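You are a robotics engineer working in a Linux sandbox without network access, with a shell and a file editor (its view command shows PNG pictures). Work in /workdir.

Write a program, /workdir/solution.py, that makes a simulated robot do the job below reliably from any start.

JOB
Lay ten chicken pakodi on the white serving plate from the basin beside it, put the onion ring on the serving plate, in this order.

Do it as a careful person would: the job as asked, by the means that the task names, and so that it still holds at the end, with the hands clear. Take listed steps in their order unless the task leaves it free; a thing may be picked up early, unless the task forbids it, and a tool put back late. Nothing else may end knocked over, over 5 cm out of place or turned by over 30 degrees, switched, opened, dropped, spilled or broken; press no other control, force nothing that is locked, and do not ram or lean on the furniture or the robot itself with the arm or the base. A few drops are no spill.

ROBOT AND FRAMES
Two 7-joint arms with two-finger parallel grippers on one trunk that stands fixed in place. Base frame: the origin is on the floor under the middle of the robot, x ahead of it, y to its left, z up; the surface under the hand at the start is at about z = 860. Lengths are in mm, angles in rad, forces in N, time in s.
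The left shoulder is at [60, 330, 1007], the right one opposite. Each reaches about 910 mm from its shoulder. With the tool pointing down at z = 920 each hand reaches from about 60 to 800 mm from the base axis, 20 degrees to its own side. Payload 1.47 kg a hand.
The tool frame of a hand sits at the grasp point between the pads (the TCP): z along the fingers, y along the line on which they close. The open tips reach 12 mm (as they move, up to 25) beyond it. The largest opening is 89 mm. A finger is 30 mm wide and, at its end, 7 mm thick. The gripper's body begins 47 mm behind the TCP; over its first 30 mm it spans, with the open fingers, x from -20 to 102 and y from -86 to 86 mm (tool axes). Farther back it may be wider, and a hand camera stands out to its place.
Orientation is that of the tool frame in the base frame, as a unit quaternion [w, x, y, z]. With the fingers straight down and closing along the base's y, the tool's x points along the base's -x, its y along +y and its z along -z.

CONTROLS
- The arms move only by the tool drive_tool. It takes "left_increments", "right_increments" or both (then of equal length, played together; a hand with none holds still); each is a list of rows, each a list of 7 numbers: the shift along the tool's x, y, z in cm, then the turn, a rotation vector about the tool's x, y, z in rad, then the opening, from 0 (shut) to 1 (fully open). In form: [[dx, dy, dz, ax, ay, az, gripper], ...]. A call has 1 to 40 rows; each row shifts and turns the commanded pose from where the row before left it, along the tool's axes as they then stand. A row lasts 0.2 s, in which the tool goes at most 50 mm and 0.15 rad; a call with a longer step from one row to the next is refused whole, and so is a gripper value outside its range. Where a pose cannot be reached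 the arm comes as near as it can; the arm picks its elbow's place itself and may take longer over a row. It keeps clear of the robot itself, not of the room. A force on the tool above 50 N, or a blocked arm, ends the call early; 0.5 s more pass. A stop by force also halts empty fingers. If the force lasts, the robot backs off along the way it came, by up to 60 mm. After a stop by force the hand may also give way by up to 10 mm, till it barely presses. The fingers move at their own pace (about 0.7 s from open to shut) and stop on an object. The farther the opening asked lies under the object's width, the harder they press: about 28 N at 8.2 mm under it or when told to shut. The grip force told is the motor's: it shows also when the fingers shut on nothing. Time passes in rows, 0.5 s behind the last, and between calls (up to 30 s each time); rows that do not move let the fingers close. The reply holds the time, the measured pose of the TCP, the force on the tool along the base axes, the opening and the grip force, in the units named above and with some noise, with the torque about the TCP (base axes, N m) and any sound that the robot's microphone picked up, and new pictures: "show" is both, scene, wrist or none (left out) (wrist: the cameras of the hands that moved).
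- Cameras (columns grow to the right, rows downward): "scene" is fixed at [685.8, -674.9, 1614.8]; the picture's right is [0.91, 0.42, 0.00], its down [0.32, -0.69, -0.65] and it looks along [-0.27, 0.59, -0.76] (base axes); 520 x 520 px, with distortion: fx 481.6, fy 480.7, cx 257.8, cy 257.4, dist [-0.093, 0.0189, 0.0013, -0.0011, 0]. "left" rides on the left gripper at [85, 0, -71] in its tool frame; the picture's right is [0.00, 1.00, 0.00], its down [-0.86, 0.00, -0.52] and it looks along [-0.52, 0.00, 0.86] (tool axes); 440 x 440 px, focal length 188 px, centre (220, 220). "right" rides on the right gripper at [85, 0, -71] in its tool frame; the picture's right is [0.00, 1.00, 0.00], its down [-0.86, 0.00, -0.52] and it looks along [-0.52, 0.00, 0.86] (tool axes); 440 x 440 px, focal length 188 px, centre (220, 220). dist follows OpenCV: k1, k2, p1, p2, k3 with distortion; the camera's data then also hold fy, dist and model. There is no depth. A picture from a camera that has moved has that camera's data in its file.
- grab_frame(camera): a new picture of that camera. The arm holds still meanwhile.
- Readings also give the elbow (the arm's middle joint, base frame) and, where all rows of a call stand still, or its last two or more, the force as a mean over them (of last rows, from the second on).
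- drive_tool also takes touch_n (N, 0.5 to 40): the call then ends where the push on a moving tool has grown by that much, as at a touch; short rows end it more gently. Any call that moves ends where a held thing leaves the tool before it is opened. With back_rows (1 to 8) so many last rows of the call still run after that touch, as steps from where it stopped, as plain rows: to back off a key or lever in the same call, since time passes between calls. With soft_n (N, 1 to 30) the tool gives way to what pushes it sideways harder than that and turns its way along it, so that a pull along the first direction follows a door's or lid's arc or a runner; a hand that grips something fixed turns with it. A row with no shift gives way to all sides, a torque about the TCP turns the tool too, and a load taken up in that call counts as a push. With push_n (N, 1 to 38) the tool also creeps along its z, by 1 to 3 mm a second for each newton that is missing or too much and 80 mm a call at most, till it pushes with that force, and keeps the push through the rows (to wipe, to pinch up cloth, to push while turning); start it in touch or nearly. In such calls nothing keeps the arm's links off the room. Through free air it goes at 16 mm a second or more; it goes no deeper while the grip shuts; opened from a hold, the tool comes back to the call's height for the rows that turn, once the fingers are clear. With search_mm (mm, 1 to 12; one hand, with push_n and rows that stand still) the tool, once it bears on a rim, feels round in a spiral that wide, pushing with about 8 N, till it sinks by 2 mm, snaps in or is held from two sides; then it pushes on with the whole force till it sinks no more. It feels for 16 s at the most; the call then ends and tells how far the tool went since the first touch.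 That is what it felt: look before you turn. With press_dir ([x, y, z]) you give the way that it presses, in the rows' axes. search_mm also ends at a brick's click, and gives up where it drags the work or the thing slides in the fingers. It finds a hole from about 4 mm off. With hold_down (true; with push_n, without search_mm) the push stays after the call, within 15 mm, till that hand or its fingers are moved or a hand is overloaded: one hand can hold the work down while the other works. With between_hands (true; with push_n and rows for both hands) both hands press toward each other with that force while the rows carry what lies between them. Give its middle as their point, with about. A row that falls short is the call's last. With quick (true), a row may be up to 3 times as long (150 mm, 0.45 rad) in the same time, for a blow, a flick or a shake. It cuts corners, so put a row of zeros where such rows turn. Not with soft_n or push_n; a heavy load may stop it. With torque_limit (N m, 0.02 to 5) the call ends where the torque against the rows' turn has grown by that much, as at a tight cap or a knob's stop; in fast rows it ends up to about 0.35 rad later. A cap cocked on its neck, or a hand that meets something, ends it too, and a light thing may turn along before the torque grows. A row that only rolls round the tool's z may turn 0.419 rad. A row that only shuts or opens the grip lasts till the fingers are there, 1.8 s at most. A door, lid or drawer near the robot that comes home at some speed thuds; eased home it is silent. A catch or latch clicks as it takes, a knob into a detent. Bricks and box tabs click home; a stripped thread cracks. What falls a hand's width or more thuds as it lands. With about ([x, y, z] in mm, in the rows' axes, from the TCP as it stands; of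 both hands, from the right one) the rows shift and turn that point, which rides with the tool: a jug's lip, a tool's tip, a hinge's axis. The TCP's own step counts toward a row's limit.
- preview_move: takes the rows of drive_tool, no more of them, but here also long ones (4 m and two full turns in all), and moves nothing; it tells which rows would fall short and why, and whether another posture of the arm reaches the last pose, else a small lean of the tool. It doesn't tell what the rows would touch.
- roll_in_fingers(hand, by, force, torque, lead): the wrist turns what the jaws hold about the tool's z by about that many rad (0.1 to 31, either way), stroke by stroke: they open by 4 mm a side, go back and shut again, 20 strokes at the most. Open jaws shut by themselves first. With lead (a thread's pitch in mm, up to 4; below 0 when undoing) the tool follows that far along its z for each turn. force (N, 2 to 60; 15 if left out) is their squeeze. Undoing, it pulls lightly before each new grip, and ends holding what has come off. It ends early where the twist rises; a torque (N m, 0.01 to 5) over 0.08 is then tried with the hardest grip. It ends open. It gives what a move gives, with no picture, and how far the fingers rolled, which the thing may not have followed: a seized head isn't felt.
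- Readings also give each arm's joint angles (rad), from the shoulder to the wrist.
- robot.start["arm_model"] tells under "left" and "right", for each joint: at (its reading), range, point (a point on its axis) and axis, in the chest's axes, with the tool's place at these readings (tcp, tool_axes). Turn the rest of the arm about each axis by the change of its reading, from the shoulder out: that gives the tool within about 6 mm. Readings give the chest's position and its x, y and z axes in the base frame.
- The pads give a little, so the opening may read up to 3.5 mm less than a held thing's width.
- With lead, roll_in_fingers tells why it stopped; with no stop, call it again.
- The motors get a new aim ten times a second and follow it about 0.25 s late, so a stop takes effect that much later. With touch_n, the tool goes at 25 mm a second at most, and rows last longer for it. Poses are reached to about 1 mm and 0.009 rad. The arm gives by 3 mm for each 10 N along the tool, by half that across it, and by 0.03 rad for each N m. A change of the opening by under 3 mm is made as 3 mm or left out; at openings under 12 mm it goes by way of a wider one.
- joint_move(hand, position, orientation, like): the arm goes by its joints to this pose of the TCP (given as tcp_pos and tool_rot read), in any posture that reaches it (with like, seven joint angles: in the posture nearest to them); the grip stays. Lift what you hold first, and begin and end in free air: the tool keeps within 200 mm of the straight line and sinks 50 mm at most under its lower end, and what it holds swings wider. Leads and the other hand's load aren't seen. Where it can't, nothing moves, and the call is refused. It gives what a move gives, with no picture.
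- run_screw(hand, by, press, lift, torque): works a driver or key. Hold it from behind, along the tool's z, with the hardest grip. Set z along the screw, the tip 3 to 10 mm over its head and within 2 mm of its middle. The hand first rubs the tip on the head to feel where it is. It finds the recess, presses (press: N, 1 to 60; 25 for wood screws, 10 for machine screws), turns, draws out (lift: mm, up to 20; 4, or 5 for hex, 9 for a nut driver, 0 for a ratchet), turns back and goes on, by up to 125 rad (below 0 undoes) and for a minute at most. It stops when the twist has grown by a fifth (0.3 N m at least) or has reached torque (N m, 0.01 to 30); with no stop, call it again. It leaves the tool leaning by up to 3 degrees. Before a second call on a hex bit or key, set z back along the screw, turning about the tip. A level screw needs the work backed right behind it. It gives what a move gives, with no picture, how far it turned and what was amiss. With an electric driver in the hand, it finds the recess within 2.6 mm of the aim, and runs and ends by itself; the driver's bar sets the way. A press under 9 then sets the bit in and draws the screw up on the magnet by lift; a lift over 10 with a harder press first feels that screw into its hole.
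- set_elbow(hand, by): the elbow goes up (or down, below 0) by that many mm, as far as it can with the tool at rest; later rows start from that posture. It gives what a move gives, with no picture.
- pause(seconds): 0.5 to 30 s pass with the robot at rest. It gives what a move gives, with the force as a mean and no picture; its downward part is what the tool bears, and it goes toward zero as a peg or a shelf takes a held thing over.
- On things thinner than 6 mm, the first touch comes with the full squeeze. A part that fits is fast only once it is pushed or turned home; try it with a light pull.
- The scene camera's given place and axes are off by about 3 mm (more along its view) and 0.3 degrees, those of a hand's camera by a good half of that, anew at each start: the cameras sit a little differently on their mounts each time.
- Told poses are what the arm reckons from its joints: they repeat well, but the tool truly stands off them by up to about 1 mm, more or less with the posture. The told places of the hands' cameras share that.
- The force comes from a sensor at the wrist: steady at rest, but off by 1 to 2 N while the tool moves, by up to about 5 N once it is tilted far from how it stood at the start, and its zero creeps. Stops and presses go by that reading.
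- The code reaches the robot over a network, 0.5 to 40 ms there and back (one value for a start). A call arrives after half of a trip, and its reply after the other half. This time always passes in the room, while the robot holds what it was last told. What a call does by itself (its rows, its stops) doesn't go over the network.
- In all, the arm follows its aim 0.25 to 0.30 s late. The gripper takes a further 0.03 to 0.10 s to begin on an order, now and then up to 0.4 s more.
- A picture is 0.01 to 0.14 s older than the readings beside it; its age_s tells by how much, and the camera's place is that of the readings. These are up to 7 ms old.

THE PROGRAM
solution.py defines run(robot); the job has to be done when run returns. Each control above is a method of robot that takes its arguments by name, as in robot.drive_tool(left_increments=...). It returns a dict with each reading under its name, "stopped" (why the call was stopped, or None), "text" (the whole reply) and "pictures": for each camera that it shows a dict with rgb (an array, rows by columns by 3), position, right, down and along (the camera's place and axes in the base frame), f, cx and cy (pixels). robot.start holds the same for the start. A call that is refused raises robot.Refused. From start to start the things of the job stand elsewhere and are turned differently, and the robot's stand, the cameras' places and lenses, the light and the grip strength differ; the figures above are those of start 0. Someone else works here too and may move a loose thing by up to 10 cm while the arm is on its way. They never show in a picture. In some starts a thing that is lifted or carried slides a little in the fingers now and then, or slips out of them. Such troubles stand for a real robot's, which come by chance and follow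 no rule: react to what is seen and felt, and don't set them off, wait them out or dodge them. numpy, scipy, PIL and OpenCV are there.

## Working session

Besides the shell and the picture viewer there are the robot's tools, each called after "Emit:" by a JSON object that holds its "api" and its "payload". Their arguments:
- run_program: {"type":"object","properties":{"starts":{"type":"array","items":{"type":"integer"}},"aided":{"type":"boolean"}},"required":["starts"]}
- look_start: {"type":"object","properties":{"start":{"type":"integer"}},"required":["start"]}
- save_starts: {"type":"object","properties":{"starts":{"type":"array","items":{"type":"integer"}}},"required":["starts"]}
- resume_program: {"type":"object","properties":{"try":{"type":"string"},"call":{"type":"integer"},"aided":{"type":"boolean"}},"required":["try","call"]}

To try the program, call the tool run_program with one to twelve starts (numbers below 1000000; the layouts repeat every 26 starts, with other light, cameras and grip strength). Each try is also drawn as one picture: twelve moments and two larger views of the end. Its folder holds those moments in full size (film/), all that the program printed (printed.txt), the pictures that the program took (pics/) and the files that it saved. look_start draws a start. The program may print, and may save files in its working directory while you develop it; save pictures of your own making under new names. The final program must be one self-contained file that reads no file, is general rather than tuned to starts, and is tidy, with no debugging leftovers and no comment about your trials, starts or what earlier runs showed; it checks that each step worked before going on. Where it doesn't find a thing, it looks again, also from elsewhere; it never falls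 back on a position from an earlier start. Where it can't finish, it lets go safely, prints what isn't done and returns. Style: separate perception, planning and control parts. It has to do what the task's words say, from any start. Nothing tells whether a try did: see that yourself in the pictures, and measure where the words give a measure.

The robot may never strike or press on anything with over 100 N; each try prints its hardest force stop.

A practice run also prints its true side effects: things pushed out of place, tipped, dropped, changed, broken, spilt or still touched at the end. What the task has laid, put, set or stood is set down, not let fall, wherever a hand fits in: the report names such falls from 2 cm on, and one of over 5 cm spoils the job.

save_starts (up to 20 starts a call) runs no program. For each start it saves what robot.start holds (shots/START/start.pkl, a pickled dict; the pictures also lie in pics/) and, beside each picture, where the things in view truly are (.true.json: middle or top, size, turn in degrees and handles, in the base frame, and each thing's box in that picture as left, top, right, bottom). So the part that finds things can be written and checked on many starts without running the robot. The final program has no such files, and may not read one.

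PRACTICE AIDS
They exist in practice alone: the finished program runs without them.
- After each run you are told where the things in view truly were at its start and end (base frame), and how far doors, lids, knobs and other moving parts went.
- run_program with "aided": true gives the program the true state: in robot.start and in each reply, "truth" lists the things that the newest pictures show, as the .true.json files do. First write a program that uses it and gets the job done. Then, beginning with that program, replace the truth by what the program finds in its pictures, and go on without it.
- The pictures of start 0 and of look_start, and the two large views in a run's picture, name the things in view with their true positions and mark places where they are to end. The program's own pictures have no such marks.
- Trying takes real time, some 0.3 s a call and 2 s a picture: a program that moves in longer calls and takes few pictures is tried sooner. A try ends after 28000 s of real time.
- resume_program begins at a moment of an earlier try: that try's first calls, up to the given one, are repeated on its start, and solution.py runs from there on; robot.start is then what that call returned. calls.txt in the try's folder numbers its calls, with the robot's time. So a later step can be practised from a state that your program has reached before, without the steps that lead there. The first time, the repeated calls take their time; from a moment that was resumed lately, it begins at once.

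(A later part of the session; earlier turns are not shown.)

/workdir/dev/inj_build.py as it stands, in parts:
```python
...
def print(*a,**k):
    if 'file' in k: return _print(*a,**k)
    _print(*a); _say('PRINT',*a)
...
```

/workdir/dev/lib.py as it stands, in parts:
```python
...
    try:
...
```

```bash
cd /workdir && cat dev/src/2b_pile.py dev/src/3a_reach.py dev/src/3b_grasp.py dev/src/3c_place.py
```

```text
def crust_features(view, centre):
    """Per pixel: redness above that of the dish round `centre`, and fine texture."""
    soft = blur(view.rgb, 0.7)
    redness = np.log((soft[..., 0] + 6) / (soft[..., 1:].mean(-1) + 6))
    values, seen = view.sample(redness, circle_points(centre + 10 * UP, np.arange(10, 100, 4), 60))
    light = np.log(view.rgb[..., 0] + 12)
    return np.dstack([redness - (np.percentile(values[seen], 15) if seen.any() else 0.0),
                      blur(light, 0.6) - blur(light, 2.5), light]).astype(np.float32)


def fill_holes(mask):
    holes, _ = ndimage.label(~mask)
    return mask | (np.bincount(holes.ravel())[holes] < 80)


def crust_mask(features, allowed):
    """Where there is pakodi. The threshold rises where smooth steel mirrors something red."""
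    redness, texture = features[..., 0], features[..., 1]
    smooth = (blur(texture ** 2, 1.5) < 0.028 ** 2) & (redness < 0.48)
    background = blur(redness * smooth, 5.0) / (blur(smooth, 5.0) + 0.005)
    mask = (redness > np.maximum(0.26, background + 0.14)) & allowed
    return ndimage.binary_opening(fill_holes(mask), iterations=2)


def sweep_heights(views, features, rays, mask, levels):
    """For each ray of the first view: the level at which the other views agree with it best."""
    def points_at(z):
        return views[0].position + rays * (z - views[0].position[2])

    def texture(values):
        return values[..., 1] / np.sqrt(blur(values[..., 1] ** 2, 2.0) + 0.03 ** 2)

    pattern = texture(views[0].sample(features[0], points_at(levels[0]))[0])
    scores = []
    for z in levels:
        matches, off_crust = [], 0.0
        for view, feature in zip(views[1:], features[1:]):
            values, seen = view.sample(feature, points_at(z))
            matches.append(masked_blur(pattern * texture(values) * seen, mask, 2.2))
            off_crust = off_crust + seen * np.clip((0.3 - values[..., 0]) / 0.2, 0.0, 1.0)
        scores.append(np.mean(matches, 0) - 0.5 * masked_blur(off_crust, mask, 1.0))
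    scores = ndimage.gaussian_filter1d(np.array(scores), 0.8, axis=0, mode="nearest")
    heights, trust = levels[scores.argmax(0)], np.clip(scores.max(0), 0.02, 1.0) ** 2 * mask
    for _ in range(3):
        trend = masked_blur(heights, trust, 3.0)
        heights = np.where(abs(heights - trend) > 5.0, trend, heights)
    return np.clip(masked_blur(heights, trust + 0.01 * mask, 1.0), levels[0], levels[-1])


def split_hills(relief, mask, prominence):
    """Label the hills of `relief`; one that stands out by less than `prominence` joins its neighbour."""
    width, values = relief.shape[1], relief.ravel().tolist()
    parent = {}

    def root(cell):
        while parent[cell] != cell:
            parent[cell] = parent[parent[cell]]
            cell = parent[cell]
        return cell

    cells = np.flatnonzero(mask)
    for cell in cells[np.argsort(-relief.ravel()[cells])].tolist():
        higher = [other for other in (cell - 1, cell + 1, cell - width, cell + width) if other in parent]
        parent[cell] = root(max(higher, key=values.__getitem__)) if higher else cell
        for other in higher:
            low, high = sorted((root(cell), root(other)), key=values.__getitem__)
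            if values[low] - values[cell] < prominence:
                parent[low] = high
    labels = np.zeros(relief.size, int)
    labels[cells] = np.unique([root(cell) for cell in cells.tolist()], return_inverse=True)[1] + 1
    return labels.reshape(relief.shape)


def lumps(views, features, grid, mask, floor):
    """Split what `mask` marks on the first view's `grid` into pieces; the other views give their heights."""
    if not mask.any():
        return []
    eye = views[0].position
    rays = (grid - eye) / (grid[..., 2:] - eye[2])
    heights = sweep_heights(views, features, rays, mask, floor + np.arange(0.5, 66.0, 1.5))
    points = eye + rays * (heights - eye[2])[..., None]
    light = views[0].sample(features[0], grid)[0][..., 2]
    relief = 0.8 * (heights - floor) + ndimage.distance_transform_edt(mask) + 18 * light
    labels = split_hills(masked_blur(relief, mask, 2.5), mask, 5.0)
    surfaces = [points[labels == label] for label in range(1, labels.max() + 1)]
    return [Piece.from_surface(surface, floor) for surface in surfaces
            if len(surface) > SMALLEST_PIECE and np.percentile(surface[:, 2], 75) > floor + 9.0]


def find_pieces(views, dish):
    """The pakodi in a dish."""
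    features = [crust_features(view, dish.base) for view in views]
    grid = level_grid(dish.base, dish.pile_radius + 18, dish.floor + 20, 1.0)
    values, seen = views[0].sample(features[0], grid)
    mask = crust_mask(values, seen & dish.shows_inside(views[0].position, grid))
    return lumps(views, features, grid, mask, dish.floor)


def roughness_features(view, plate):
    """As crust_features, with roughness for redness: the counter is as red as the pakodi, but smoother."""
    redness, _, light = np.moveaxis(crust_features(view, plate.base), -1, 0)
    red = ndimage.binary_erosion(fill_holes(redness > 0.36), iterations=2) * view.clear
    texture = red * (masked_blur(light, red, 0.6) - masked_blur(light, red, 2.5))
    roughness = 5.0 * np.sqrt(masked_blur(texture ** 2, red, 1.5)) * ndimage.binary_dilation(red, iterations=2)
    return np.dstack([roughness, texture, light]).astype(np.float32)


def find_strays(views, centre, basin, plate, lost_at):
    """Pakodi round `centre` that lie on the plate's border, or on the counter near the plate or near `lost_at`."""
    for view in views:
        view.hide(basin.body)
    features = [roughness_features(view, plate) for view in views]
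    grid = level_grid(centre, 160.0, COUNTER_Z + 20.0, 1.0)
    values, seen = views[0].sample(features[0], grid)
    mask = ndimage.binary_opening(fill_holes((values[..., 0] > 0.3) & seen), iterations=4)
    zones = ((plate.base, plate.radius + 50.0), ((basin.base + plate.base) / 2, 150.0), (lost_at, 100.0))
    return [piece for piece in lumps(views, features, grid, ndimage.binary_erosion(mask), COUNTER_Z)
            if not plate.holds(piece) and len(piece.surface) < LARGEST_PIECE
            and any(np.linalg.norm((piece.centre - middle)[:2]) < radius for middle, radius in zones)]


def still_there(view, pieces, dish):
    """Whether the view shows crust wherever it shows the places at which the pieces were found."""
    redness = crust_features(view, dish.base)[..., 0]
    samples = [view.sample(redness, piece.surface[None]) for piece in pieces]
    return all(np.mean(values[seen] > 0.26) > 0.6 for values, seen in samples if seen.mean() > 0.3)


# ----------------------------------------------------------------------------
# Planning
# ----------------------------------------------------------------------------

def heading(side, position):
    return heading_of(np.asarray(position)[..., :2] - SHOULDER[side][:2])


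def span(side, position):
    return np.linalg.norm(position[:2] - SHOULDER[side][:2])


def reach_left(side, position, axes):
    """How much farther the wrist could stretch; below zero the pose is out of reach."""
    fingers = axes[..., 2]
    arm = position - WRIST_BEHIND * fingers - SHOULDER[side]
    along = (arm * fingers).sum(-1)
    across = np.linalg.norm(arm - along[..., None] * fingers, axis=-1)
    return WRIST_REACH - np.hypot(along, across - WRIST_ASIDE)


def in_reach(side, pose):
    return reach_left(side, pose.position, pose.axes) >= 0


def leaned_into_reach(side, pose):
    """The pose with its fingers leaned away from the shoulder as far as the reach demands."""
    away = direction(heading(side, pose.position))
    for _ in range(40):
        if in_reach(side, pose):
            break
        pose = replace(pose, lean=pose.lean + 0.03 * away)
    return pose


def viewing_pose(side, camera, twist=0.0):
    """A pose that puts the hand's camera at `camera`, with what lies below it in clear sight."""
    yaw = heading(side, camera) + twist
    lean = 0.2 * direction(yaw)
    pose = Pose(camera - tool_axes(yaw, lean) @ CAMERA_IN_TOOL, yaw, lean)
    return leaned_into_reach(side, pose)


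LEANS = ((0.0, 1), (0.13, 6), (0.26, 12), (0.4, 12), (0.53, 16), (0.66, 16), (0.8, 20), (0.95, 20))


class Surroundings:
    """What the hand has to keep clear of near `centre`: the counter, the dishes and loose things."""

    HALF, CELL = 135.0, np.array([1.25, 1.25, 2.0], np.float32)

    def __init__(self, dishes, centre, covers):
        self.dishes = dishes
        self.corner = at_height(centre[:2] - self.HALF, COUNTER_Z).astype(np.float32)
        self.shape = np.ceil(np.array([2 * self.HALF, 2 * self.HALF, 84.0]) / self.CELL).astype(np.int32)
        tops = np.full(self.shape[:2], -1)
        for cover in covers:
            x, y, z = self.cells(cover)
            np.maximum.at(tops, (x, y), z)
        solid = np.arange(self.shape[2])[:, None, None] <= tops
        self.gaps = np.where(solid, 1.0 - self.distances_to(~solid), self.distances_to(solid)).transpose(1, 2, 0)

    def distances_to(self, marked):
        """For cells indexed [z, x, y]: the distance to the nearest marked one."""
        level = np.array([cv2.distanceTransform(np.uint8(~layer), cv2.DIST_L2, cv2.DIST_MASK_PRECISE) for layer in marked])
        squares = np.minimum(self.CELL[0] * level, 99.0) ** 2
        heights = self.CELL[2] * np.arange(len(marked), dtype=np.float32)[:, None, None]
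        return np.sqrt([(squares + (heights - z) ** 2).min(0) for z in heights])

    def cells(self, points):
        cells = ((points - self.corner) / self.CELL + 0.5).astype(np.int32)
        return tuple(np.clip(cells[..., i], 0, self.shape[i] - 1) for i in range(3))

    def from_things(self, points):
        """The distance from the loose things; below zero, how deep inside one."""
        return self.gaps[self.cells(points)]

    def from_dishes(self, points):
        return np.minimum.reduce([points[..., 2] - COUNTER_Z] + [dish.clearance(points) for dish in self.dishes])

    def hand_is_clear(self, pose, opening):
        """Whether the hand behind its fingertips has room at the pose and on its way out."""
        probes = hand_probes(hand_parts(opening) + [CAMERA_HOUSING], 4)
        points = np.vstack([pose.backed(back).to_base(probes) for back in np.linspace(0, APPROACH, 7)])
        return self.from_dishes(points).min() > 5.0 and self.from_things(points).min() > 3.0


def hand_probes(parts, count):
    """Points along the edges of the hand's parts, behind the fingers' thin ends."""
    shares = np.linspace(0, 1, count)[:, None, None, None]
    points = np.vstack([(part[:, None] * shares + part * (1 - shares)).reshape(-1, 3) for part in parts])
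    return np.unique(points[points[:, 2] < -15.0].round(), axis=0)


def finger_probes(jaw):
    """Points on the thin end of the finger on side `jaw` (1 or -1), from the middle of its pad's tip."""
    return (1, jaw, 1) * np.vstack([
        box(np.linspace(-PAD_HALF_WIDTH, PAD_HALF_WIDTH, 6), (0, PAD_THICKNESS), (0,)),
        box((-PAD_HALF_WIDTH, PAD_HALF_WIDTH), (0, PAD_THICKNESS), (-15,)),
        box((-RIB_HALF_WIDTH, RIB_HALF_WIDTH), (RIB_THICKNESS,), (-RIB_START, -22)),
        box((0,), (0,), (-15,))])


def rotated(axes, points):
    """Rows of points [n, point] given along axes [n], as offsets in the base frame."""
    return (points @ np.swapaxes(axes, -1, -2)).astype(np.float32)


def usable_yaws(side, position, yaw, period):
    """The yaws, `period` apart from the given one, that the wrist allows; the easiest first."""
    facing = heading(side, position)
    twists = (yaw - facing) % period + period * np.arange(-2, 1)
    return [facing + twist for twist in sorted(twists, key=abs) if abs(twist) <= MAX_TWIST]


def can_approach(side, position, axes):
    return np.minimum(reach_left(side, position, axes), reach_left(side, position - APPROACH * axes[..., 2], axes)) > 0


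@dataclass(frozen=True)
class Grasp:
    piece: Piece
    pose: Pose
    opening: float
    width: float
    score: float

    @property
    def load(self):
        """The piece's body in the tool frame, once the jaws have centred it."""
        body = self.pose.to_tool(self.piece.centre + self.piece.body)
        return body - (0, (body[:, 1].max() + body[:, 1].min()) / 2, 0)


def attitudes(side, centre, room, yaws, spare=0.0):
    """The yaws, leans and tool axes with which the hand's body could get down to `centre`,
    and `spare` mm farther out as well."""
    away = heading(side, centre)
    leans = [size * direction(away + i * 2 * np.pi / count) for size, count in LEANS for i in range(count)]
    yaws, leans = (np.array(column) for column in zip(*product(yaws, leans)))
    axes = tool_axes(yaws, leans)
    positions = centre - 17.0 * axes[..., 2]
    body = positions[:, None] + rotated(axes, hand_probes(hand_parts(45.0)[:-1], 1))
    keep = can_approach(side, positions + at_height(spare * direction(away), 0), axes) & (room.from_dishes(body).min(1) > 0)
    return yaws[keep], leans[keep], axes[keep]


def jaw_contacts(body, axes):
    """For each attitude: where the two jaws would meet the body, as [attitude, jaw, xyz] along the tool."""
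    local = body @ axes
    contacts = []
    for jaw in (1, -1):
        outmost = (jaw * local[..., 1]).max(1)
        weights = np.exp((jaw * local[..., 1] - outmost[:, None]) / 2.0)
        contact = (weights[..., None] * local).sum(1) / weights.sum(1)[:, None]
        contact[:, 1] = jaw * outmost
        contacts.append(contact)
    return np.stack(contacts, 1)


def fit_finger(room, centre, axes, touching, jaw):
    """For pad tips that would just touch the piece: the best gap to leave, and its worth."""
    gaps = np.array([0.5, 2.5, 4.0, 6.0, 9.0])
    at_piece = centre.astype(np.float32) + rotated(axes, touching[:, None] + finger_probes(jaw))
    worths = []
    for gap in gaps:
        points = at_piece + (jaw * gap * axes[:, None, :, 1]).astype(np.float32)
        things, dishes = room.from_things(points).min(1), room.from_dishes(points).min(1)
        worth = 0.5 * np.minimum(things, 5.0) + 0.9 * np.minimum(things, 2.0) + 0.4 * np.minimum(dishes, 4.0)
        worths.append(np.where((things > -2.5) & (dishes > 1.5), worth - 0.08 * gap, -np.inf))
    return gaps[np.argmax(worths, 0)], np.max(worths, 0)


def piece_grasps(side, piece, room, spare, count):
    """The best `count` grasps whose fingers fit round the piece. The rest of the hand is only roughly checked."""
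    yaws, leans, axes = attitudes(side, piece.centre, room, np.arange(24) * np.pi / 24, spare)
    contacts = jaw_contacts(piece.body, axes)
    widths = contacts[:, 0, 1] - contacts[:, 1, 1]
    skews = abs(contacts[:, 0, 0] - contacts[:, 1, 0]) / widths
    pitches, rolls = abs(axes[:, 2, 0]), abs(axes[:, 2, 1])
    steepness = np.maximum(np.linalg.norm(leans, axis=1) - 0.66, 0.0)
    costs = 7 * skews + 3 * pitches + 6 * rolls + 6 * steepness + 0.08 * widths + len(piece.surface) / 700
    options = np.array(list(product(np.flatnonzero((widths < 70) & (skews < 0.5) & (rolls < 0.36)),
                                    (-13, -9, -4.5, 0, 4.5, 9, 13), (2.0, 4.5, 7.0, 10.0)))).reshape(-1, 3)
    index, slides, depths = options[:, 0].astype(int), options[:, 1], options[:, 2]
    off_pad = abs(contacts[index, :, 0] - slides[:, None]).max(1)
    scores = (0.5 * np.minimum(depths, 9.0) + 0.4 * np.minimum(depths, 5.0) - costs[index]
              - 0.016 * slides ** 2 - 0.1 * off_pad - 0.4 * np.maximum(off_pad - 13.0, 0.0))
    pads = contacts[index, :, 1]
    for i, jaw in enumerate((1, -1)):
        alive = np.isfinite(scores) & (off_pad < 20.0)
        touching = np.column_stack([slides, pads[:, i], depths])[alive]
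        gaps, worths = fit_finger(room, piece.centre, axes[index[alive]], touching, jaw)
        pads[alive, i] += jaw * gaps
        scores[alive] += worths
        scores[~alive] = -np.inf
    for i in np.argsort(-scores)[:min(count, np.isfinite(scores).sum())]:
        attitude = index[i]
        position = piece.centre + axes[attitude] @ (slides[i], pads[i].mean(), depths[i] - tip_length(widths[attitude]))
        for yaw in usable_yaws(side, position, yaws[attitude], np.pi):
            yield Grasp(piece, Pose(position, yaw, leans[attitude]), pads[i, 0] - pads[i, 1], widths[attitude], scores[i])


def neighbour_cost(grasp, pieces):
    """A cost for other pieces that the closing jaws would sweep or pinch."""
    cost = 0.0
    for piece in pieces:
        if piece is not grasp.piece and np.linalg.norm(piece.centre - grasp.piece.centre) < 75.0:
            x, y, z = grasp.pose.to_tool(piece.surface).T
            y = y[(abs(x) < PAD_HALF_WIDTH) & (abs(y) < grasp.opening / 2) & (z < tip_length(grasp.width))]
            if len(y):
                cost += 0.04 * np.sum(abs(y) > grasp.width / 2 - 2.0) + 0.5 * max(np.ptp(y) + 8.0 - grasp.width, 0.0)
    return cost


def tries_at(piece, failed, kind):
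    return [old for old in failed if isinstance(old, kind) and np.linalg.norm(old.piece.centre - piece.centre) < 10.0]


def plan_grasp(side, pieces, room, failed, spare=0.0):
    """The best grasp among the pieces; those like the `failed` ones come last."""
    def rated(grasp):
        handicap = sum(2.0 + 4.0 * (abs(np.sin(old.pose.yaw - grasp.pose.yaw)) < 0.3)
                       for old in tries_at(grasp.piece, failed, Grasp))
        return replace(grasp, score=grasp.score - handicap - neighbour_cost(grasp, pieces))

    grasps = [rated(grasp) for piece in pieces for grasp in piece_grasps(side, piece, room, spare, 480 // len(pieces))]
    for grasp in sorted(grasps, key=lambda grasp: -grasp.score):
        if can_approach(side, grasp.pose.position, grasp.pose.axes) and room.hand_is_clear(grasp.pose, grasp.opening):
            return grasp
    return None


@dataclass(frozen=True)
class Placement:
    """At `pose` the load touches the dish; neighbours may stop it up to `perch` higher."""
    pose: Pose
    perch: float


def outmost_points(body):
    """The body's outmost points in directions spread all round."""
    spread = [(*np.cos(rise) * direction(angle), np.sin(rise))
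              for rise, count in ((-1.57, 1), (-1.2, 6), (-0.7, 10), (0.0, 24), (0.6, 6))
              for angle in np.arange(count) * 2 * np.pi / count]
    return body[np.unique((body @ np.array(spread).T).argmax(0))]


def plan_placement(side, grasp, opening, dish, room, spot_cost, tilt_cost, failed):
    """Where to set the held thing down: on a free part of the dish, else where it is least crowded.

    Poses like the `failed` ones are left out, and each of them asks for more room.
    """
    middle = (grasp.load.max(0) + grasp.load.min(0)) / 2
    load = outmost_points((grasp.load - middle) @ grasp.pose.axes.T) @ grasp.pose.axes
    fingers = np.vstack([finger_probes(jaw) + (0, jaw * opening / 2, tip_length(grasp.width)) for jaw in (1, -1)])
    probes = np.vstack([load, fingers - middle])
    spots = level_grid(dish.base, dish.pile_radius, dish.floor + 8.0, 4.0).reshape(-1, 3)
    spots = spots[(dish.distance(spots) < dish.lay_radius) & (room.from_things(spots) > 4.0)]
    on_slope = np.clip((dish.distance(spots) - dish.floor_radius) / 28.0 + 0.5, 0.0, 1.0)
    with_slope = min(dish.slope, 0.33) * on_slope[:, None] * direction(heading_of(spots - dish.base))
    facing, margin, found = heading(side, dish.base), 4.0 * len(failed), []
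    for twist, (share, stretch) in product(np.linspace(-2.0, 2.0, 21), ((1, 0), (0.5, 0), (0.7, 0.2), (0, 0.15))):
        yaw = facing + twist
        ideal = turn_about_up(yaw - grasp.pose.yaw)[:2, :2] @ grasp.pose.lean + with_slope
        leans = share * ideal + stretch * direction(facing)
        axes = tool_axes(yaw, leans)
        points = spots[:, None] + rotated(axes, probes)
        needed = dish.height(points) - points[..., 2]
        rise = needed.max(1)
        points[..., 2] += rise[:, None]
        positions, outlines = spots + np.outer(rise, UP) - axes @ middle, points[:, :len(load)]
        gaps, nearest = room.from_things(points).min(1), room.from_things(outlines).min(1)
        fall = rise - needed[:, :len(load)].max(1)
        overhang = dish.distance(outlines).max(1) - dish.pile_radius
        costs = (spot_cost(outlines) + tilt_cost * np.linalg.norm(leans - ideal, axis=1) + 0.4 * fall
                 - 0.5 * np.minimum(gaps, 2.0 + margin) - 2.0 * np.minimum(gaps, 0.0) + 0.15 * np.clip(nearest, 0, 25)
                 + 0.25 * np.maximum(overhang + 14.0, 0.0) + 0.25 * abs(twist)
                 + 8.0 * np.maximum(np.linalg.norm(leans, axis=1) - 0.45, 0.0))
        fits = ((fall < 10.0) & (overhang < -4.0)
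                & can_approach(side, positions + 20 * UP, axes) & (reach_left(side, positions, axes) > 0))
        for old in failed:
            fits &= (np.linalg.norm(positions - old.position, axis=1) > 15.0) | (abs(yaw - old.yaw) > 0.7)
        found += [(costs[i], Placement(Pose(positions[i], yaw, leans[i]), np.clip(-4.0 * gaps[i], 0.0, 28.0)))
                  for i in np.flatnonzero(fits)[np.argsort(costs[fits])][:25]]
    for _, place in sorted(found, key=itemgetter(0)):
        if room.hand_is_clear(place.pose.shifted(place.perch * UP), opening):
            return place
    return None


def ring_spot(side, plate):
    """The place on the plate that is kept free for the ring: towards the arm that brings it."""
    return at_height(plate.base[:2] - 42.0 * direction(heading(side, plate.base)), plate.floor)


def ring_side(ring, plate):
    """The arm that has the least to stretch for the ring and the plate, and at any rate reaches the ring."""
    def stretch(side):
        return span(side, ring) > FARTHEST_GRASP, max(span(side, ring), span(side, ring_spot(side, plate)))
    return min(SHOULDER, key=stretch)


def away_from(kept_free, plate):
    """A cost for outlines that fills the plate from the far side and leaves room for the ring and two fingers."""
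    axes = turn_about_up(heading_of(plate.base - kept_free))

    def cost(outlines):
        ahead, aside, _ = np.moveaxis((outlines - kept_free) @ axes, -1, 0)
        distance = np.hypot(ahead, np.maximum(abs(aside) - 12.0, 0.0)).min(1)
        return 0.06 * np.hypot(ahead.mean(1) - 112.0, aside.mean(1)) + 0.6 * np.maximum(30.0 - distance, 0.0)
    return cost


def towards_middle(dish):
    def cost(outlines):
        distance = dish.distance(outlines.mean(1))
        return 0.05 * distance + 0.6 * np.maximum(distance - 48.0, 0.0)
    return cost
```

```bash
cd /workdir && cat dev/src/3d_rake.py dev/src/4_control.py dev/src/4b_skills.py dev/rec.py dev/sum.sh dev/t33.py
```

```text
@dataclass(frozen=True)
class Rake:
    """One finger is set behind a piece, `hooked` below its top, and draws it along `path` into the open."""
    piece: Piece
    pose: Pose
    opening: float
    hooked: float
    path: tuple
    score: float


def ground_for(piece, basin, plate):
    """Where a stray piece is best drawn to: the plate if it lies on it, else the nearest open counter."""
    if plate.distance(piece.centre) < plate.radius - 5.0:
        return plate
    spots = level_grid(piece.centre, 200.0, COUNTER_Z, 10.0).reshape(-1, 3)
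    spots = spots[(basin.distance(spots) > basin.radius + 75.0) & (plate.distance(spots) > plate.radius + 55.0)]
    return Dish.level(spots[np.argmin(np.linalg.norm(spots - piece.centre, axis=1) + 0.2 * spots[:, 0])])


def freeing_shifts(piece, pieces, dish):
    """Level shifts that give the piece more room or take it off the wall: (room round it then, shift)."""
    others = [other.cover[::3, :2] for other in pieces if other is not piece]
    tree = cKDTree(np.vstack(others + [np.full((1, 2), 1e4)]))
    spokes = direction(np.arange(20) * np.pi / 10)
    outline = piece.centre + piece.body[(piece.body[:, :2] @ spokes.T).argmax(0)]

    def gaps(shift):
        points = outline + shift
        return np.minimum(tree.query(points[:, :2])[0], dish.floor_radius + 2.0 - dish.distance(points))

    def room(shift):
        return np.minimum(gaps(shift), 18.0).mean() - 0.5 * np.sum(gaps(shift / 2) < 1.5)

    found = []
    for angle in np.arange(24) * np.pi / 12:
        shifts = [at_height(length * direction(angle), 0.0) for length in (20.0, 30.0, 42.0, 55.0)]
        found.append(max(((room(shift) - 0.03 * np.linalg.norm(shift), shift) for shift in shifts), key=itemgetter(0)))
    least, offset = max(room(np.zeros(3)) + 2.0, 9.0), dish.distance(piece.centre)
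    inward = [at_height(35.0 * direction(heading_of(dish.base - piece.centre) + turn), 0.0) for turn in (-0.3, 0.0, 0.3)]
    return [entry for entry in found if entry[0] > least] + [(6.0, shift) for shift in inward if offset > 45.0]


def piece_rakes(side, piece, room, shift):
    """Ways to hook the piece from behind, the best first. The hook is the finger on the tool's +y side."""
    forward = shift / np.linalg.norm(shift)
    top = at_height(piece.centre, piece.centre[2] + piece.body[:, 2].max())
    back, front = (-piece.body @ forward).max(), (piece.body @ forward).max()
    yaws, leans, axes = attitudes(side, piece.centre + 8.0 * UP, room, [heading_of(forward) - np.pi / 2])
    options = np.array(list(product(range(len(axes)), back + np.arange(-12.0, 5.0, 2.0), np.arange(4.0, 19.0, 2.0))))
    index, behind, hooked = options.reshape(-1, 3).T
    yaws, leans, axes = (column[index.astype(int)] for column in (yaws, leans, axes))
    rakes = []
    for slide, ahead in product((-7.0, 0.0, 7.0), (None, 6.0, 18.0)):
        openings = 0.0 * behind if ahead is None else np.minimum(behind + front + ahead, FULL_OPENING)
        faces = top - np.outer(behind, forward) - np.outer(hooked, UP) + slide * axes[..., 0]
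        tips = faces + np.where(openings > 0, -openings / 2, PAD_THICKNESS)[:, None] * axes[..., 1]
        probes = np.hstack([finger_probes(jaw) + np.outer(openings / 2, (0, jaw, 0))[:, None] for jaw in (1, -1)])
        points = tips[:, None] + rotated(axes, probes)
        things, dishes = room.from_things(points).min(1), room.from_dishes(points).min(1)
        dishes_at_end = room.from_dishes(points + shift).min(1)
        scores = (0.6 * np.minimum(hooked, 14.0) + 0.8 * np.minimum(things, 3.0) + 0.4 * np.minimum(dishes, 3.0)
                  - 0.15 * abs(slide) - 2.0 * np.linalg.norm(leans, axis=1) - 4.0 * abs(axes[:, 2, 0]))
        fits = (things > 0.5) & (dishes > 1.2) & (dishes_at_end > 2.0)
        for i in np.flatnonzero(fits)[np.argsort(-scores[fits])][:12]:
            position = tips[i] - tip_length(openings[i]) * axes[i, :, 2]
            sink = np.clip(dishes_at_end[i] - 4.0, 0.0, 0.3 * (np.linalg.norm(shift) - 6.0))
            for yaw in usable_yaws(side, position, yaws[i], np.pi):
                pose = Pose(position, yaw, leans[i])
                path = (pose.shifted(10.0 * forward), pose.shifted(shift + 4.0 * forward - sink * UP))
                rakes.append(Rake(piece, pose, openings[i], hooked[i], path, scores[i]))
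    return sorted(rakes, key=lambda rake: -rake.score)[:40]


def plan_rake(side, pieces, dish, room, failed):
    """The most promising way to draw one piece clear of the wall and of its neighbours."""
    def feasible(rake):
        return all(can_approach(side, pose.position, pose.axes) and room.hand_is_clear(pose, rake.opening)
                   for pose in (rake.pose, rake.path[-1]))

    aims = [(0.7 * gain - len(piece.surface) / 700 - 4.0 * len(tries_at(piece, failed, Rake)), piece, shift)
            for piece in pieces for gain, shift in freeing_shifts(piece, pieces, dish)]
    rakes = []
    for worth, piece, shift in sorted(aims, key=itemgetter(0), reverse=True):
        rake = next(filter(feasible, piece_rakes(side, piece, room, shift)), None)
        if rake is not None:
            rakes.append((worth + rake.score, rake))
        if len(rakes) == 16:
            break
    return max(rakes, key=itemgetter(0))[1] if rakes else None


# ----------------------------------------------------------------------------
# Control
# ----------------------------------------------------------------------------

class Trouble(Exception):
    """The job cannot go on."""


class Arm:
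    """One arm. It keeps track of the commanded pose, from which all rows are counted."""

    ROW_SHIFT, ROW_TURN, MAX_ROWS = 42.0, 0.14, 40

    def __init__(self, robot, side):
        self.robot, self.side = robot, side
        self.reading = robot.start
        self.opening = FULL_OPENING
        self.mount_error = np.zeros(3)
        self.load = self.last_carried_at = None
        model = robot.start["arm_model"][side]
        twist = model["at"][6] * np.sign(model["axis"][6][2])
        self.pose = self.measured(heading(side, robot.start[side + "_tcp_pos"]) + twist)

    def measured(self, near_yaw):
        w, x, y, z = self.reading[self.side + "_tool_rot"]
        axes = Rotation.from_quat([x, y, z, w]).as_matrix()
        return Pose.from_axes(self.reading[self.side + "_tcp_pos"], axes, near_yaw)

    @property
    def width(self):
        return self.reading[self.side + "_width"]

    @property
    def holding(self):
        return self.load is not None

    def stopped_by(self, cause):
        return cause in (self.reading["stopped"] or "")

    def steps(self, waypoints, row_shift):
        poses, start = [], self.pose
        for end in waypoints:
            turn = abs(end.yaw - start.yaw) + np.linalg.norm(end.lean - start.lean)
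            count = int(np.ceil(max(np.linalg.norm(end.position - start.position) / row_shift,
                                    turn / self.ROW_TURN, 1e-6)))
            poses += [start.towards(end, (i + 1) / count) for i in range(count)]
            start = end
        return poses

    def row(self, start, end):
        turn = Rotation.from_matrix(start.axes.T @ end.axes).as_rotvec()
        return [*(start.to_tool(end.position) / 10).tolist(), *turn.tolist(), self.opening / FULL_OPENING]

    def drive(self, poses, **options):
        """Play one call's rows; tell whether the hand arrived at the last pose."""
        rows = [self.row(start, end) for start, end in zip([self.pose] + poses, poses)]
        self.reading = self.robot.drive_tool(**{self.side + "_increments": rows}, **options)
        if self.holding:
            self.last_carried_at = np.array(self.reading[self.side + "_tcp_pos"])
        if self.width < 10.0 or self.stopped_by("left the tool"):
            self.load = None
        goal = poses[-1]
        nearest = min(poses, key=lambda pose: np.linalg.norm(pose.position - self.reading[self.side + "_tcp_pos"]))
        actual = self.measured(nearest.yaw)
        turn = Rotation.from_matrix(goal.axes.T @ actual.axes).magnitude()
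        arrived = (not self.reading["stopped"] and turn < 0.05
                   and np.linalg.norm(actual.position - goal.position) < 5.0)
        self.pose = goal.towards(self.measured(goal.yaw), 0.35) if arrived else actual
        return arrived

    def move(self, *waypoints, opening=None, row_shift=ROW_SHIFT, **options):
        """Go through the waypoints on straight lines; tell whether the hand arrived."""
        if opening is not None:
            self.opening = float(np.clip(opening, 0.0, FULL_OPENING))
        poses = self.steps(waypoints, row_shift)
        return all(self.drive(poses[i:i + self.MAX_ROWS], **options)
                   for i in range(0, len(poses), self.MAX_ROWS))

    def set_opening(self, opening):
        """Move the fingers; tell whether the hand stayed in place."""
        return self.move(self.pose, opening=opening)

    def travel(self, goal, opening=None):
        """Go to `goal` over the top of the dishes."""
        above = [leaned_into_reach(self.side, replace(pose, position=at_height(pose.position, TRAVEL_Z)))
                 if pose.position[2] < TRAVEL_Z else pose for pose in (self.pose, goal)]
        return self.move(*above, goal, opening=opening)

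    def raise_elbow(self):
        """The elbow sinks little by little over many moves; bring it back up."""
        lack = ELBOW_Z - self.reading[self.side + "_elbow"][2]
        if lack > 60.0:
            with suppress(self.robot.Refused):
                self.reading = self.robot.set_elbow(hand=self.side, by=float(lack))

    def look(self):
        picture = self.robot.grab_frame(camera=self.side)["pictures"][self.side]
        parts = hand_parts(self.width) + ([self.load] if self.holding else [])
        return View(picture, self.measured(self.pose.yaw), parts, self.mount_error)


def shoulder_aside(arm, here, across):
    """Move the hand in a small circle round `here`, so that a piece it rests against makes room."""
    circle = [here.shifted(across @ step) for step in ((0, 4), (3, 0), (0, -4), (-3, 0), (0, 0))]
    arm.move(*circle, row_shift=2.5, touch_n=6.0)


def enter(arm, pose):
    """Slide the fingers in from the pose's approach, feeling their way; tell how far short they stop."""
    def lack():
        return -pose.to_tool(arm.pose.position)[2]

    if arm.move(pose.backed(32.0), touch_n=3.0):
        arm.move(pose, row_shift=2.5, touch_n=3.5)
        for _ in range(2):
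            if DEEP_ENOUGH < lack() < 18.0:
                here = pose.backed(lack() + 0.5)
                shoulder_aside(arm, here, pose.axes[:, :2])
                arm.move(here, pose, row_shift=2.0, touch_n=3.5)
    return max(lack(), 0.0)


def withdraw(arm, distance):
    """Back out along the fingers."""
    arm.move(leaned_into_reach(arm.side, arm.pose.backed(max(distance, 0.0))), row_shift=14.0)


def take(arm, grasp):
    """Grip the piece and lift it; tell whether it was gripped. The hand is at the grasp's approach.

    A grip that pushes the hand away has the piece too far out, and is given up like one of the wrong width.
    """
    lack = enter(arm, grasp.pose)
    if lack < DEEP_ENOUGH:
        if arm.set_opening(0.0) and 0.55 * grasp.width < arm.width < grasp.width + 6.0:
            arm.load = grasp.load
        else:
            arm.set_opening(grasp.opening)
    gripped = arm.holding
    withdraw(arm, APPROACH - lack)
    return gripped


def rake(arm, plan):
    """Draw a piece into the open. The hand is at the rake's approach."""
    lack = enter(arm, plan.pose)
    if lack < max(plan.hooked - 4.0, DEEP_ENOUGH):
        arm.move(*(pose.backed(lack) for pose in plan.path), row_shift=3.0, touch_n=3.0)
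        arm.move(arm.pose.towards(plan.pose, 0.1))
    withdraw(arm, APPROACH - lack)


def set_down(arm, place, highest):
    """Lower the load and let go once it rests, at most `highest` over the dish; tell whether it did."""
    pose, lowest = place.pose, place.pose.shifted(-14.0 * UP)

    def height():
        return arm.pose.position[2] - pose.position[2]

    if arm.move(pose.shifted((18.0 + place.perch) * UP), row_shift=4.0, touch_n=1.5):
        arm.move(lowest, row_shift=1.0, touch_n=1.5)
    for _ in range(2):
        if arm.holding and 5.0 < height() < 24.0:
            here = pose.shifted((height() + 0.5) * UP)
            shoulder_aside(arm, here, turn_about_up(pose.yaw)[:, :2])
            if arm.holding:
                arm.move(here, lowest, row_shift=1.0, touch_n=1.5)
    rests = arm.holding and height() < (highest if arm.stopped_by("force") else -10.0)
    if rests:
        arm.set_opening(arm.width + RELEASE)
        arm.load = None
    withdraw(arm, APPROACH)
    return rests




# ---- development only: record everything ----
import pickle as _pk, time as _tm
class _Log:
    n=0; f=open('log.pkl','wb')
    def append(s,e): s.n+=1; _pk.dump(e,s.f); s.f.flush()
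    def __len__(s): return s.n
_LOG=_Log(); _OUT=open('trace.txt','w')
def _say(*a):
    print('[%d]'%len(_LOG),*a,file=_OUT,flush=True)
class _Rec:
    def __init__(s, robot):
        s.r=robot; s.start=robot.start; s.Refused=robot.Refused; _LOG.append(('start',{},robot.start))
    def __getattr__(s, name):
        f=getattr(s.r,name)
        def g(**kw):
            out=f(**kw); _LOG.append((name,kw,out))
            st=out.get('stopped')
            if st and 'as much as was asked' not in st: _say('    !!',st[:75],out.get('left_tcp_pos'))
            if name=='set_elbow': _say('    elbow',kw['hand'],round(kw['by']),out[kw['hand']+'_elbow'])
            return out
        return g
def _wrap(name,fmt):
    f=globals()[name]
    def g(*a,**k):
        r=f(*a,**k); t=fmt(r,*a)
        if t: _say(t)
        return r
    globals()[name]=g
def _pl(r): return 'none' if r is None else '%s score %.1f open %.0f lean %s'%(r.piece.centre.round(),r.score,r.opening,r.pose.lean.round(2))
_wrap('find_pieces',lambda r,v,d,*a:'%s %s n=%d area %d'%({BASIN:'basin',PLATE:'PLATE'}.get(d.outline,'other'),d.base[:2].round(1),len(r),sum(len(p.surface) for p in r)))
_wrap('plan_grasp',lambda r,*a:'  grasp '+_pl(r)+('' if r is None else ' w %.0f at %s'%(r.width,(r.pose.to_tool(r.piece.centre)-(0,0,tip_length(r.width))).round())))
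_wrap('plan_rake',lambda r,*a:'  rake '+_pl(r)+('' if r is None else ' by %s'%(r.path[-1].position-r.pose.position).round()))
_wrap('enter',lambda r,arm,p:'    enter lack %.1f%s'%(r,''))
_wrap('shoulder_aside',lambda r,arm,*a:'    WIGGLED')
_wrap('take',lambda r,arm,g:'    take %s w %.1f'%(r,arm.width))
_wrap('set_down',lambda r,arm,p,h:'    set_down %s dz %.1f'%(r,(arm.pose.backed(-APPROACH).position-p.pose.position)[2]))
_wrap('has_moved',lambda r,v,d:r and '  HAS MOVED %s'%(fit_outline([v],d.outline,d.base),))
_wrap('still_there',lambda r,*a:(not r) and '  NOT STILL THERE')
_wrap('find_dish',lambda r,v,d,h:(r is None or np.linalg.norm(r-d.base)>12) and '  DISH AT %s'%(r,))
_wrap('find_strays',lambda r,*a:'  strays %s'%[(p.centre.round().tolist(),len(p.surface)) for p in r])
_wrap('ring_from',lambda r,s:'  ring %s from %d'%(r if r is None else r.round(1),len(s)))
_wrap('find_ring',lambda r,*a:r is None and '  NO RING')
_wrap('mount_error_from',lambda r,*a:'mount %s'%r.round(1))
_wrap('plan_placement',lambda r,side,g,o,d,*a:'  place '+('NONE' if r is None else 'r %.0f yaw %.1f lean %s perch %.0f'%(d.distance(r.pose.position),r.pose.yaw,r.pose.lean.round(2),r.perch)))
def _wm(cls,name,fmt):
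    f=getattr(cls,name)
    def g(s,*a,**k):
        r=f(s,*a,**k); t=fmt(r,s,*a)
        if t: _say(t)
        return r
    setattr(cls,name,g)
_wm(Job,'check_plate',lambda r,s:'== served %d (%+d) t=%.0f'%(s.served,r,s.arm.reading['clock']))
_wm(Job,'recount',lambda r,s:'== recount %d totals %s'%(s.served,s.totals))
_wm(Arm,'drive',lambda r,s,poses:(not r and not s.reading['stopped']) and '    !! FELL SHORT %s by %s: %s'%(s.side,(s.pose.position-poses[-1].position).round(),s.reading['text'][:160]))
_print=print
def print(*a,**k):
    if 'file' in k: return _print(*a,**k)
    _print(*a); _say('PRINT',*a)
_run=run
def run(robot):
    r=_Rec(robot); t=_tm.time()
    try: _run(r)
    finally:
cd /workdir
for d in runs/$1_start*; do t=$d/trace.txt; echo "--- ${d#*start}: rakes $(grep -c ' rake ' $t) wiggles $(grep -c WIGG $t) basin $(grep '] basin ' $t | sed -n '1p;$p' | grep -o '\[[^]]*\] n' | tr -d 'n\n')"; grep -E '!!|HAS MOVED|NOT STILL|DISH AT|strays \[\(|False|NONE|NO RING|PRINT|INJECT|lack ([4-9]|[0-9][0-9])|dz (-?[0-9][0-9]|[7-9])|\((\+0|-1)\)' $t | cut -c1-120; grep recount $t | cut -c1-22 | grep -v 'recount 10'; done
import sys; sys.path.insert(0,'/workdir/dev')
from lib import *
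ims=[]
for a in sys.argv[1:]:
    run,c=a.split(':'); c=int(c)
    V,log=log_views(run); V+=log_views(run,'right')[0]
    v=min(V,key=lambda v:abs(v.call-c)); im=v.rgb.astype(np.uint8)[:380,30:410].copy()
    im=cv2.resize(im,(440,440),interpolation=cv2.INTER_CUBIC); cv2.putText(im,run+':'+str(v.call),(5,20),0,0.6,(255,255,0),2); ims.append(im)
while len(ims)%3: ims.append(ims[0]*0)
cv2.imwrite('/workdir/dev/o.png',np.vstack([np.hstack(ims[i:i+3]) for i in range(0,len(ims),3)])[...,::-1])
```

```bash
cd /workdir && ls runs | tail -12; sed -n 1,60p runs/018_start45/trace.txt | cut -c1-150
```

```text
016_start37
016_start38
016_start39
017_start41
018_start40
018_start41
018_start43
018_start44
018_start45
018_start46
018_start47
018_start49
[11] mount [ 0.3  1.4 -1.3]
[17] PLATE [618.6 393.2] n=0 area 0
[17] == served 0 (+0) t=23
[25] basin [597.  107.5] n=12 area 13801
[25]   grasp [573.  88. 873.] score 3.4 open 39 lean [ 0. -0.] w 35 at [-9.  2. -7.]
[25]   rake [573.  88. 873.] score 6.7 open 43 lean [ 0.01 -0.13] by [ 6. 23. -2.]
[29]     enter lack 0.0
[40] basin [599.8 114.2] n=12 area 13841
[40]   grasp [582. 110. 874.] score 9.0 open 37 lean [ 0. -0.] w 34 at [-0.  1. -7.]
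[44]     enter lack 0.0
[46]     take True w 32.4
[46]   place r 64 yaw 0.1 lean [0.29 0.03] perch 0
[52]     set_down True dz -1.0
[58] PLATE [618.9 392.3] n=1 area 565
[58] == served 1 (+1) t=83
[66] basin [599.8 114.3] n=11 area 13175
[66] INJECT basin belief [-50.  40.   0.]
[66]   grasp [500. 126. 872.] score 8.0 open 31 lean [-0.11 -0.07] w 24 at [ 4.  3. -4.]
[68]   NOT STILL THERE
[70]   DISH AT [590.88653213 115.02466333 860.        ]
[78] basin [590.8 114.8] n=11 area 13297
[78]   grasp [541.  85. 873.] score 7.3 open 30 lean [-0.11 -0.07] w 23 at [ 5.  3. -4.]
[82]     enter lack 0.0
[84]     take True w 23.5
[84] INJECT plate belief [-70.  60.   0.]
[84]   place r 65 yaw 0.8 lean [0.37 0.05] perch 0
[86]   HAS MOVED (array([555.78310925, 452.13528723, 860.        ]), np.float64(0.23529411764705882))
[88]   DISH AT [618.23741551 392.64332857 860.        ]
[94] PLATE [619.4 392.4] n=1 area 569
[94]   place r 66 yaw -0.3 lean [ 0.27 -0.15] perch 0
[100]     set_down True dz -2.5
[106] PLATE [620.3 395.1] n=2 area 1125
[106] == served 2 (+1) t=146
[114] basin [590.7 115. ] n=10 area 12602
[114]   grasp [552.  59. 876.] score 6.8 open 43 lean [ 0. -0.] w 35 at [ -9.  -1. -10.]
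[118]     enter lack 0.1
[120]     take True w 33.1
[120]   place r 75 yaw 0.7 lean [0.25 0.13] perch 0
[125]     WIGGLED
[128]     set_down True dz -2.3
[134] PLATE [620.5 394.6] n=3 area 2043
[134] == served 3 (+1) t=188
[142] basin [590.6 114.7] n=9 area 11883
[142]   grasp [538. 145. 880.] score 0.6 open 47 lean [-0.4  -0.06] w 37 at [-5.  1. -2.]
[142]   rake [538. 145. 880.] score 9.2 open 44 lean [-0.16  0.2 ] by [ 33. -33.  -6.]
[146]     enter lack 0.0
[157] basin [590.6 114.8] n=9 area 11836
[157]   grasp [545. 141. 880.] score 9.3 open 45 lean [-0.12  0.05] w 39 at [ -0.   1. -10.]
[161]     enter lack 0.0
[163]     take True w 39.6
[163] INJECT plate belief [-80.  30.   0.]
[163]   place r 64 yaw -1.4 lean [ 0.39 -0.12] perch 0
[169]     set_down True dz -2.1
[171]   DISH AT [615.30050513 393.81291831 860.        ]
[177] PLATE [616.4 394. ] n=4 area 3708
[177] == served 4 (+1) t=262
[185] basin [590.6 114.8] n=8 area 10319
[185]   grasp [594. 163. 877.] score -0.9 open 59 lean [-0.06  0.25] w 52 at [ 9. -0. -2.]
[185]   rake [594. 163. 877.] score 8.4 open 59 lean [0.1  0.09] by [-30. -51.  -6.]
[189]     enter lack 0.0
```

```bash
cd /workdir && awk -F'[][]' '$2>=205 && $2<=245' runs/018_start45/trace.txt | cut -c1-150; ls runs/018_start45; cat dev/lib.py
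```

```text
[206]     take True w 38.4
[206]   place r 63 yaw -1.3 lean [ 0.21 -0.12] perch 0
[212]     set_down True dz -2.7
[218] PLATE [616.2 393.8] n=5 area 4686
[218] == served 5 (+1) t=330
[226] basin [590.7 114.9] n=7 area 8848
[226]   grasp [595. 111. 877.] score 6.1 open 53 lean [ 0. -0.] w 40 at [  9.  -3. -10.]
[226]   rake [637. 152. 880.] score 8.4 open 80 lean [ 0.12 -0.04] by [-23.   6.  -4.]
[230]     enter lack 0.0
[235]   DISH AT [576.48786493 123.62610255 860.        ]
[241] basin [576.5 123.5] n=7 area 8789
[241]   grasp [582. 120. 877.] score 6.8 open 52 lean [ 0. -0.] w 41 at [  9.  -5. -10.]
[245]     enter lack 0.0
calls.txt
film
film.png
log.pkl
pics
printed.txt
solution.py
trace.txt
import glob,sys,types
def load():
    src=''.join(open(f).read() for f in sorted(glob.glob('/workdir/dev/src/*.py')))
    m=types.ModuleType('sol'); sys.modules['sol']=m
    open('/workdir/dev/_built.py','w').write(src)
    exec(compile(src,'/workdir/dev/_built.py','exec'),m.__dict__); return m
S=load()

import pickle, numpy as np, cv2
from scipy.spatial.transform import Rotation
def load_log(run):
    f=open(f'/workdir/runs/{run}/log.pkl','rb'); log=[]
    try:
        while True: log.append(pickle.load(f))
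    except (EOFError,pickle.UnpicklingError): pass
    return log[0] if isinstance(log[0],list) else log
def log_views(run, side='left', mount=np.zeros(3)):
    log=load_log(run); out=[]; last=log[0][2]
    for i,(n,k,r) in enumerate(log):
        if side+'_tcp_pos' in r: last=r
        if n=='grab_frame' and k['camera']==side:
            w,x,y,z=last[side+'_tool_rot']; ax=Rotation.from_quat([x,y,z,w]).as_matrix()
            P=S.Pose.from_axes(last[side+'_tcp_pos'],ax,0)
            v=S.View(r['pictures'][side],P,S.hand_parts(last[side+'_width']),mount); v.truth=r.get('truth'); v.call=i; v.width=last[side+'_width']; out.append(v)
    return out,log
def truth_of(v,name): return [t for t in v.truth if t['name']==name]
def calibrated(run):
    V,log=log_views(run)
    b=S.find_basin(S.View(log[0][2]['pictures']['scene']),(560,50),520)
    sights=[(v,S.find_basin(v,b,60,(-4,0,4))) for v in V[:3]]
    m=S.mount_error_from(sights)
    V,log=log_views(run,mount=m)
    b,s=S.fit_outline(V[:3],S.BASIN,S.find_basin(V[2],b,60))
    return V,log,b,m,s
```

```bash
cd /workdir && cat > dev/t40.py <<'E'
import sys; sys.path.insert(0,'/workdir/dev')
from lib import *
log=load_log(sys.argv[1])
for i in range(int(sys.argv[2]),int(sys.argv[3])):
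    n,k,r=log[i]
    tr=r.get('truth')
    b=[t for t in (tr or []) if 'basin' in t['name']]
    print(i,n,{a:v for a,v in k.items() if 'incr' not in a},len(k.get('left_increments',[])),r.get('left_tcp_pos'),r.get('left_force'),r.get('left_width'),(r.get('stopped') or '')[:40],[ (t.get('middle') or t.get('top')) for t in b], r.get('sound',''))
E
python dev/t40.py 018_start45 64 72; python dev/t40.py 018_start45 225 237; python dev/t40.py 018_start45 24 35
```

```text
64 drive_tool {} 2 [573.1, 125.3, 979.7] [0.4, -0.4, 0.4] 88.3  [None] 
65 grab_frame {'camera': 'left'} 0 None None None  [None] 
66 drive_tool {} 9 [508.1, 136.6, 952.5] [1.9, -0.5, 2.6] 30.0  [None] 
67 grab_frame {'camera': 'left'} 0 None None None  [None] 
68 drive_tool {} 10 [484.1, 177.8, 979.3] [0.1, 0.2, -0.2] 88.8  [None] 
69 grab_frame {'camera': 'left'} 0 None None None  [None] 
70 drive_tool {} 2 [527.2, 141.9, 978.7] [0.2, 0.3, -0.1] 88.8  [None] 
71 grab_frame {'camera': 'left'} 0 None None None  [None] 
225 grab_frame {'camera': 'left'} 0 None None None  [None] 
226 drive_tool {} 14 [619.6, 149.6, 957.5] [0.1, -0.3, 0.2] 79.7  [None] 
227 grab_frame {'camera': 'left'} 0 None None None  [None] 
228 drive_tool {'touch_n': 3.0} 1 [622.0, 148.3, 928.8] [-0.2, -0.3, -0.1] 79.7  [None] 
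229 drive_tool {'touch_n': 3.5} 13 [626.3, 147.6, 896.6] [-0.1, -0.1, -0.1] 79.7  [None] 
230 drive_tool {'touch_n': 3.0} 9 [602.8, 153.6, 892.5] [1.1, -0.3, 0.3] 79.7  [None] 
231 drive_tool {} 1 [604.9, 153.5, 893.2] [-0.1, 0.0, -0.1] 79.7  [None] 
232 drive_tool {} 5 [597.4, 155.9, 952.6] [-0.1, -0.2, -0.2] 79.7  [None] 
233 drive_tool {} 14 [526.6, 140.2, 979.8] [0.1, -0.1, -0.1] 88.8  [None] 
234 grab_frame {'camera': 'left'} 0 None None None  [None] 
235 drive_tool {} 1 [519.0, 175.5, 979.3] [-0.4, -0.3, -0.5] 88.8  [None] 
236 grab_frame {'camera': 'left'} 0 None None None  [None] 
24 grab_frame {'camera': 'left'} 0 None None None  [None] 
25 drive_tool {} 6 [578.8, 98.5, 955.1] [0.0, 0.2, 0.0] 43.2  [None] 
26 grab_frame {'camera': 'left'} 0 None None None  [None] 
27 drive_tool {'touch_n': 3.0} 1 [579.7, 94.6, 927.3] [-0.1, 0.1, 0.2] 43.2  [None] 
28 drive_tool {'touch_n': 3.5} 13 [580.1, 89.8, 896.0] [-0.6, 0.0, 1.0] 43.2  [None] 
29 drive_tool {'touch_n': 3.0} 9 [585.7, 114.0, 893.7] [-0.8, -0.8, 0.0] 42.7  [None] 
30 drive_tool {} 1 [585.7, 110.7, 893.7] [0.0, 0.2, -0.1] 43.2  [None] 
31 drive_tool {} 5 [584.8, 119.4, 954.3] [0.1, 0.1, 0.0] 43.2  [None] 
32 drive_tool {} 6 [532.8, 133.9, 978.9] [0.0, -0.1, -0.1] 88.3  [None] 
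33 grab_frame {'camera': 'left'} 0 None None None  [None] 
34 drive_tool {} 1 [526.5, 170.3, 979.7] [0.0, 0.4, -0.2] 88.3  [None] 
```

```bash
cd /workdir && awk -F'[][]' '$2>=75 && $2<=135' runs/018_start46/trace.txt | cut -c1-150; python dev/t33.py 018_start46:104 018_start46:106 018_start46:108 018_start46:110 018_start46:112 018_start46:114
```

```text
[76] basin [685.8 118. ] n=11 area 13722
[76]   grasp [635.  91. 873.] score 6.8 open 32 lean [-0.1  -0.08] w 26 at [ 5.  2. -5.]
[80]     enter lack 0.0
[82]     take True w 24.0
[82]   place r 63 yaw 0.9 lean [0.4  0.06] perch 0
[85] INJECT drop 0.55 [ 698.  285. 1005.] False
[91] PLATE [686.  408.8] n=1 area 575
[91] == served 1 (+0) t=122
[97]   strays []
[103]   strays []
[109]   strays [([730.0, 239.0, 871.0], 546)]
[115]   strays []
[123] basin [685.8 118.2] n=10 area 13134
[123]   grasp [645.  59. 877.] score 5.0 open 50 lean [ 0. -0.] w 38 at [-13.   0. -10.]
[123]   rake [635. 153. 879.] score 7.0 open 41 lean [ 0. -0.] by [ 17. -29.  -7.]
[127]     enter lack 0.2
```

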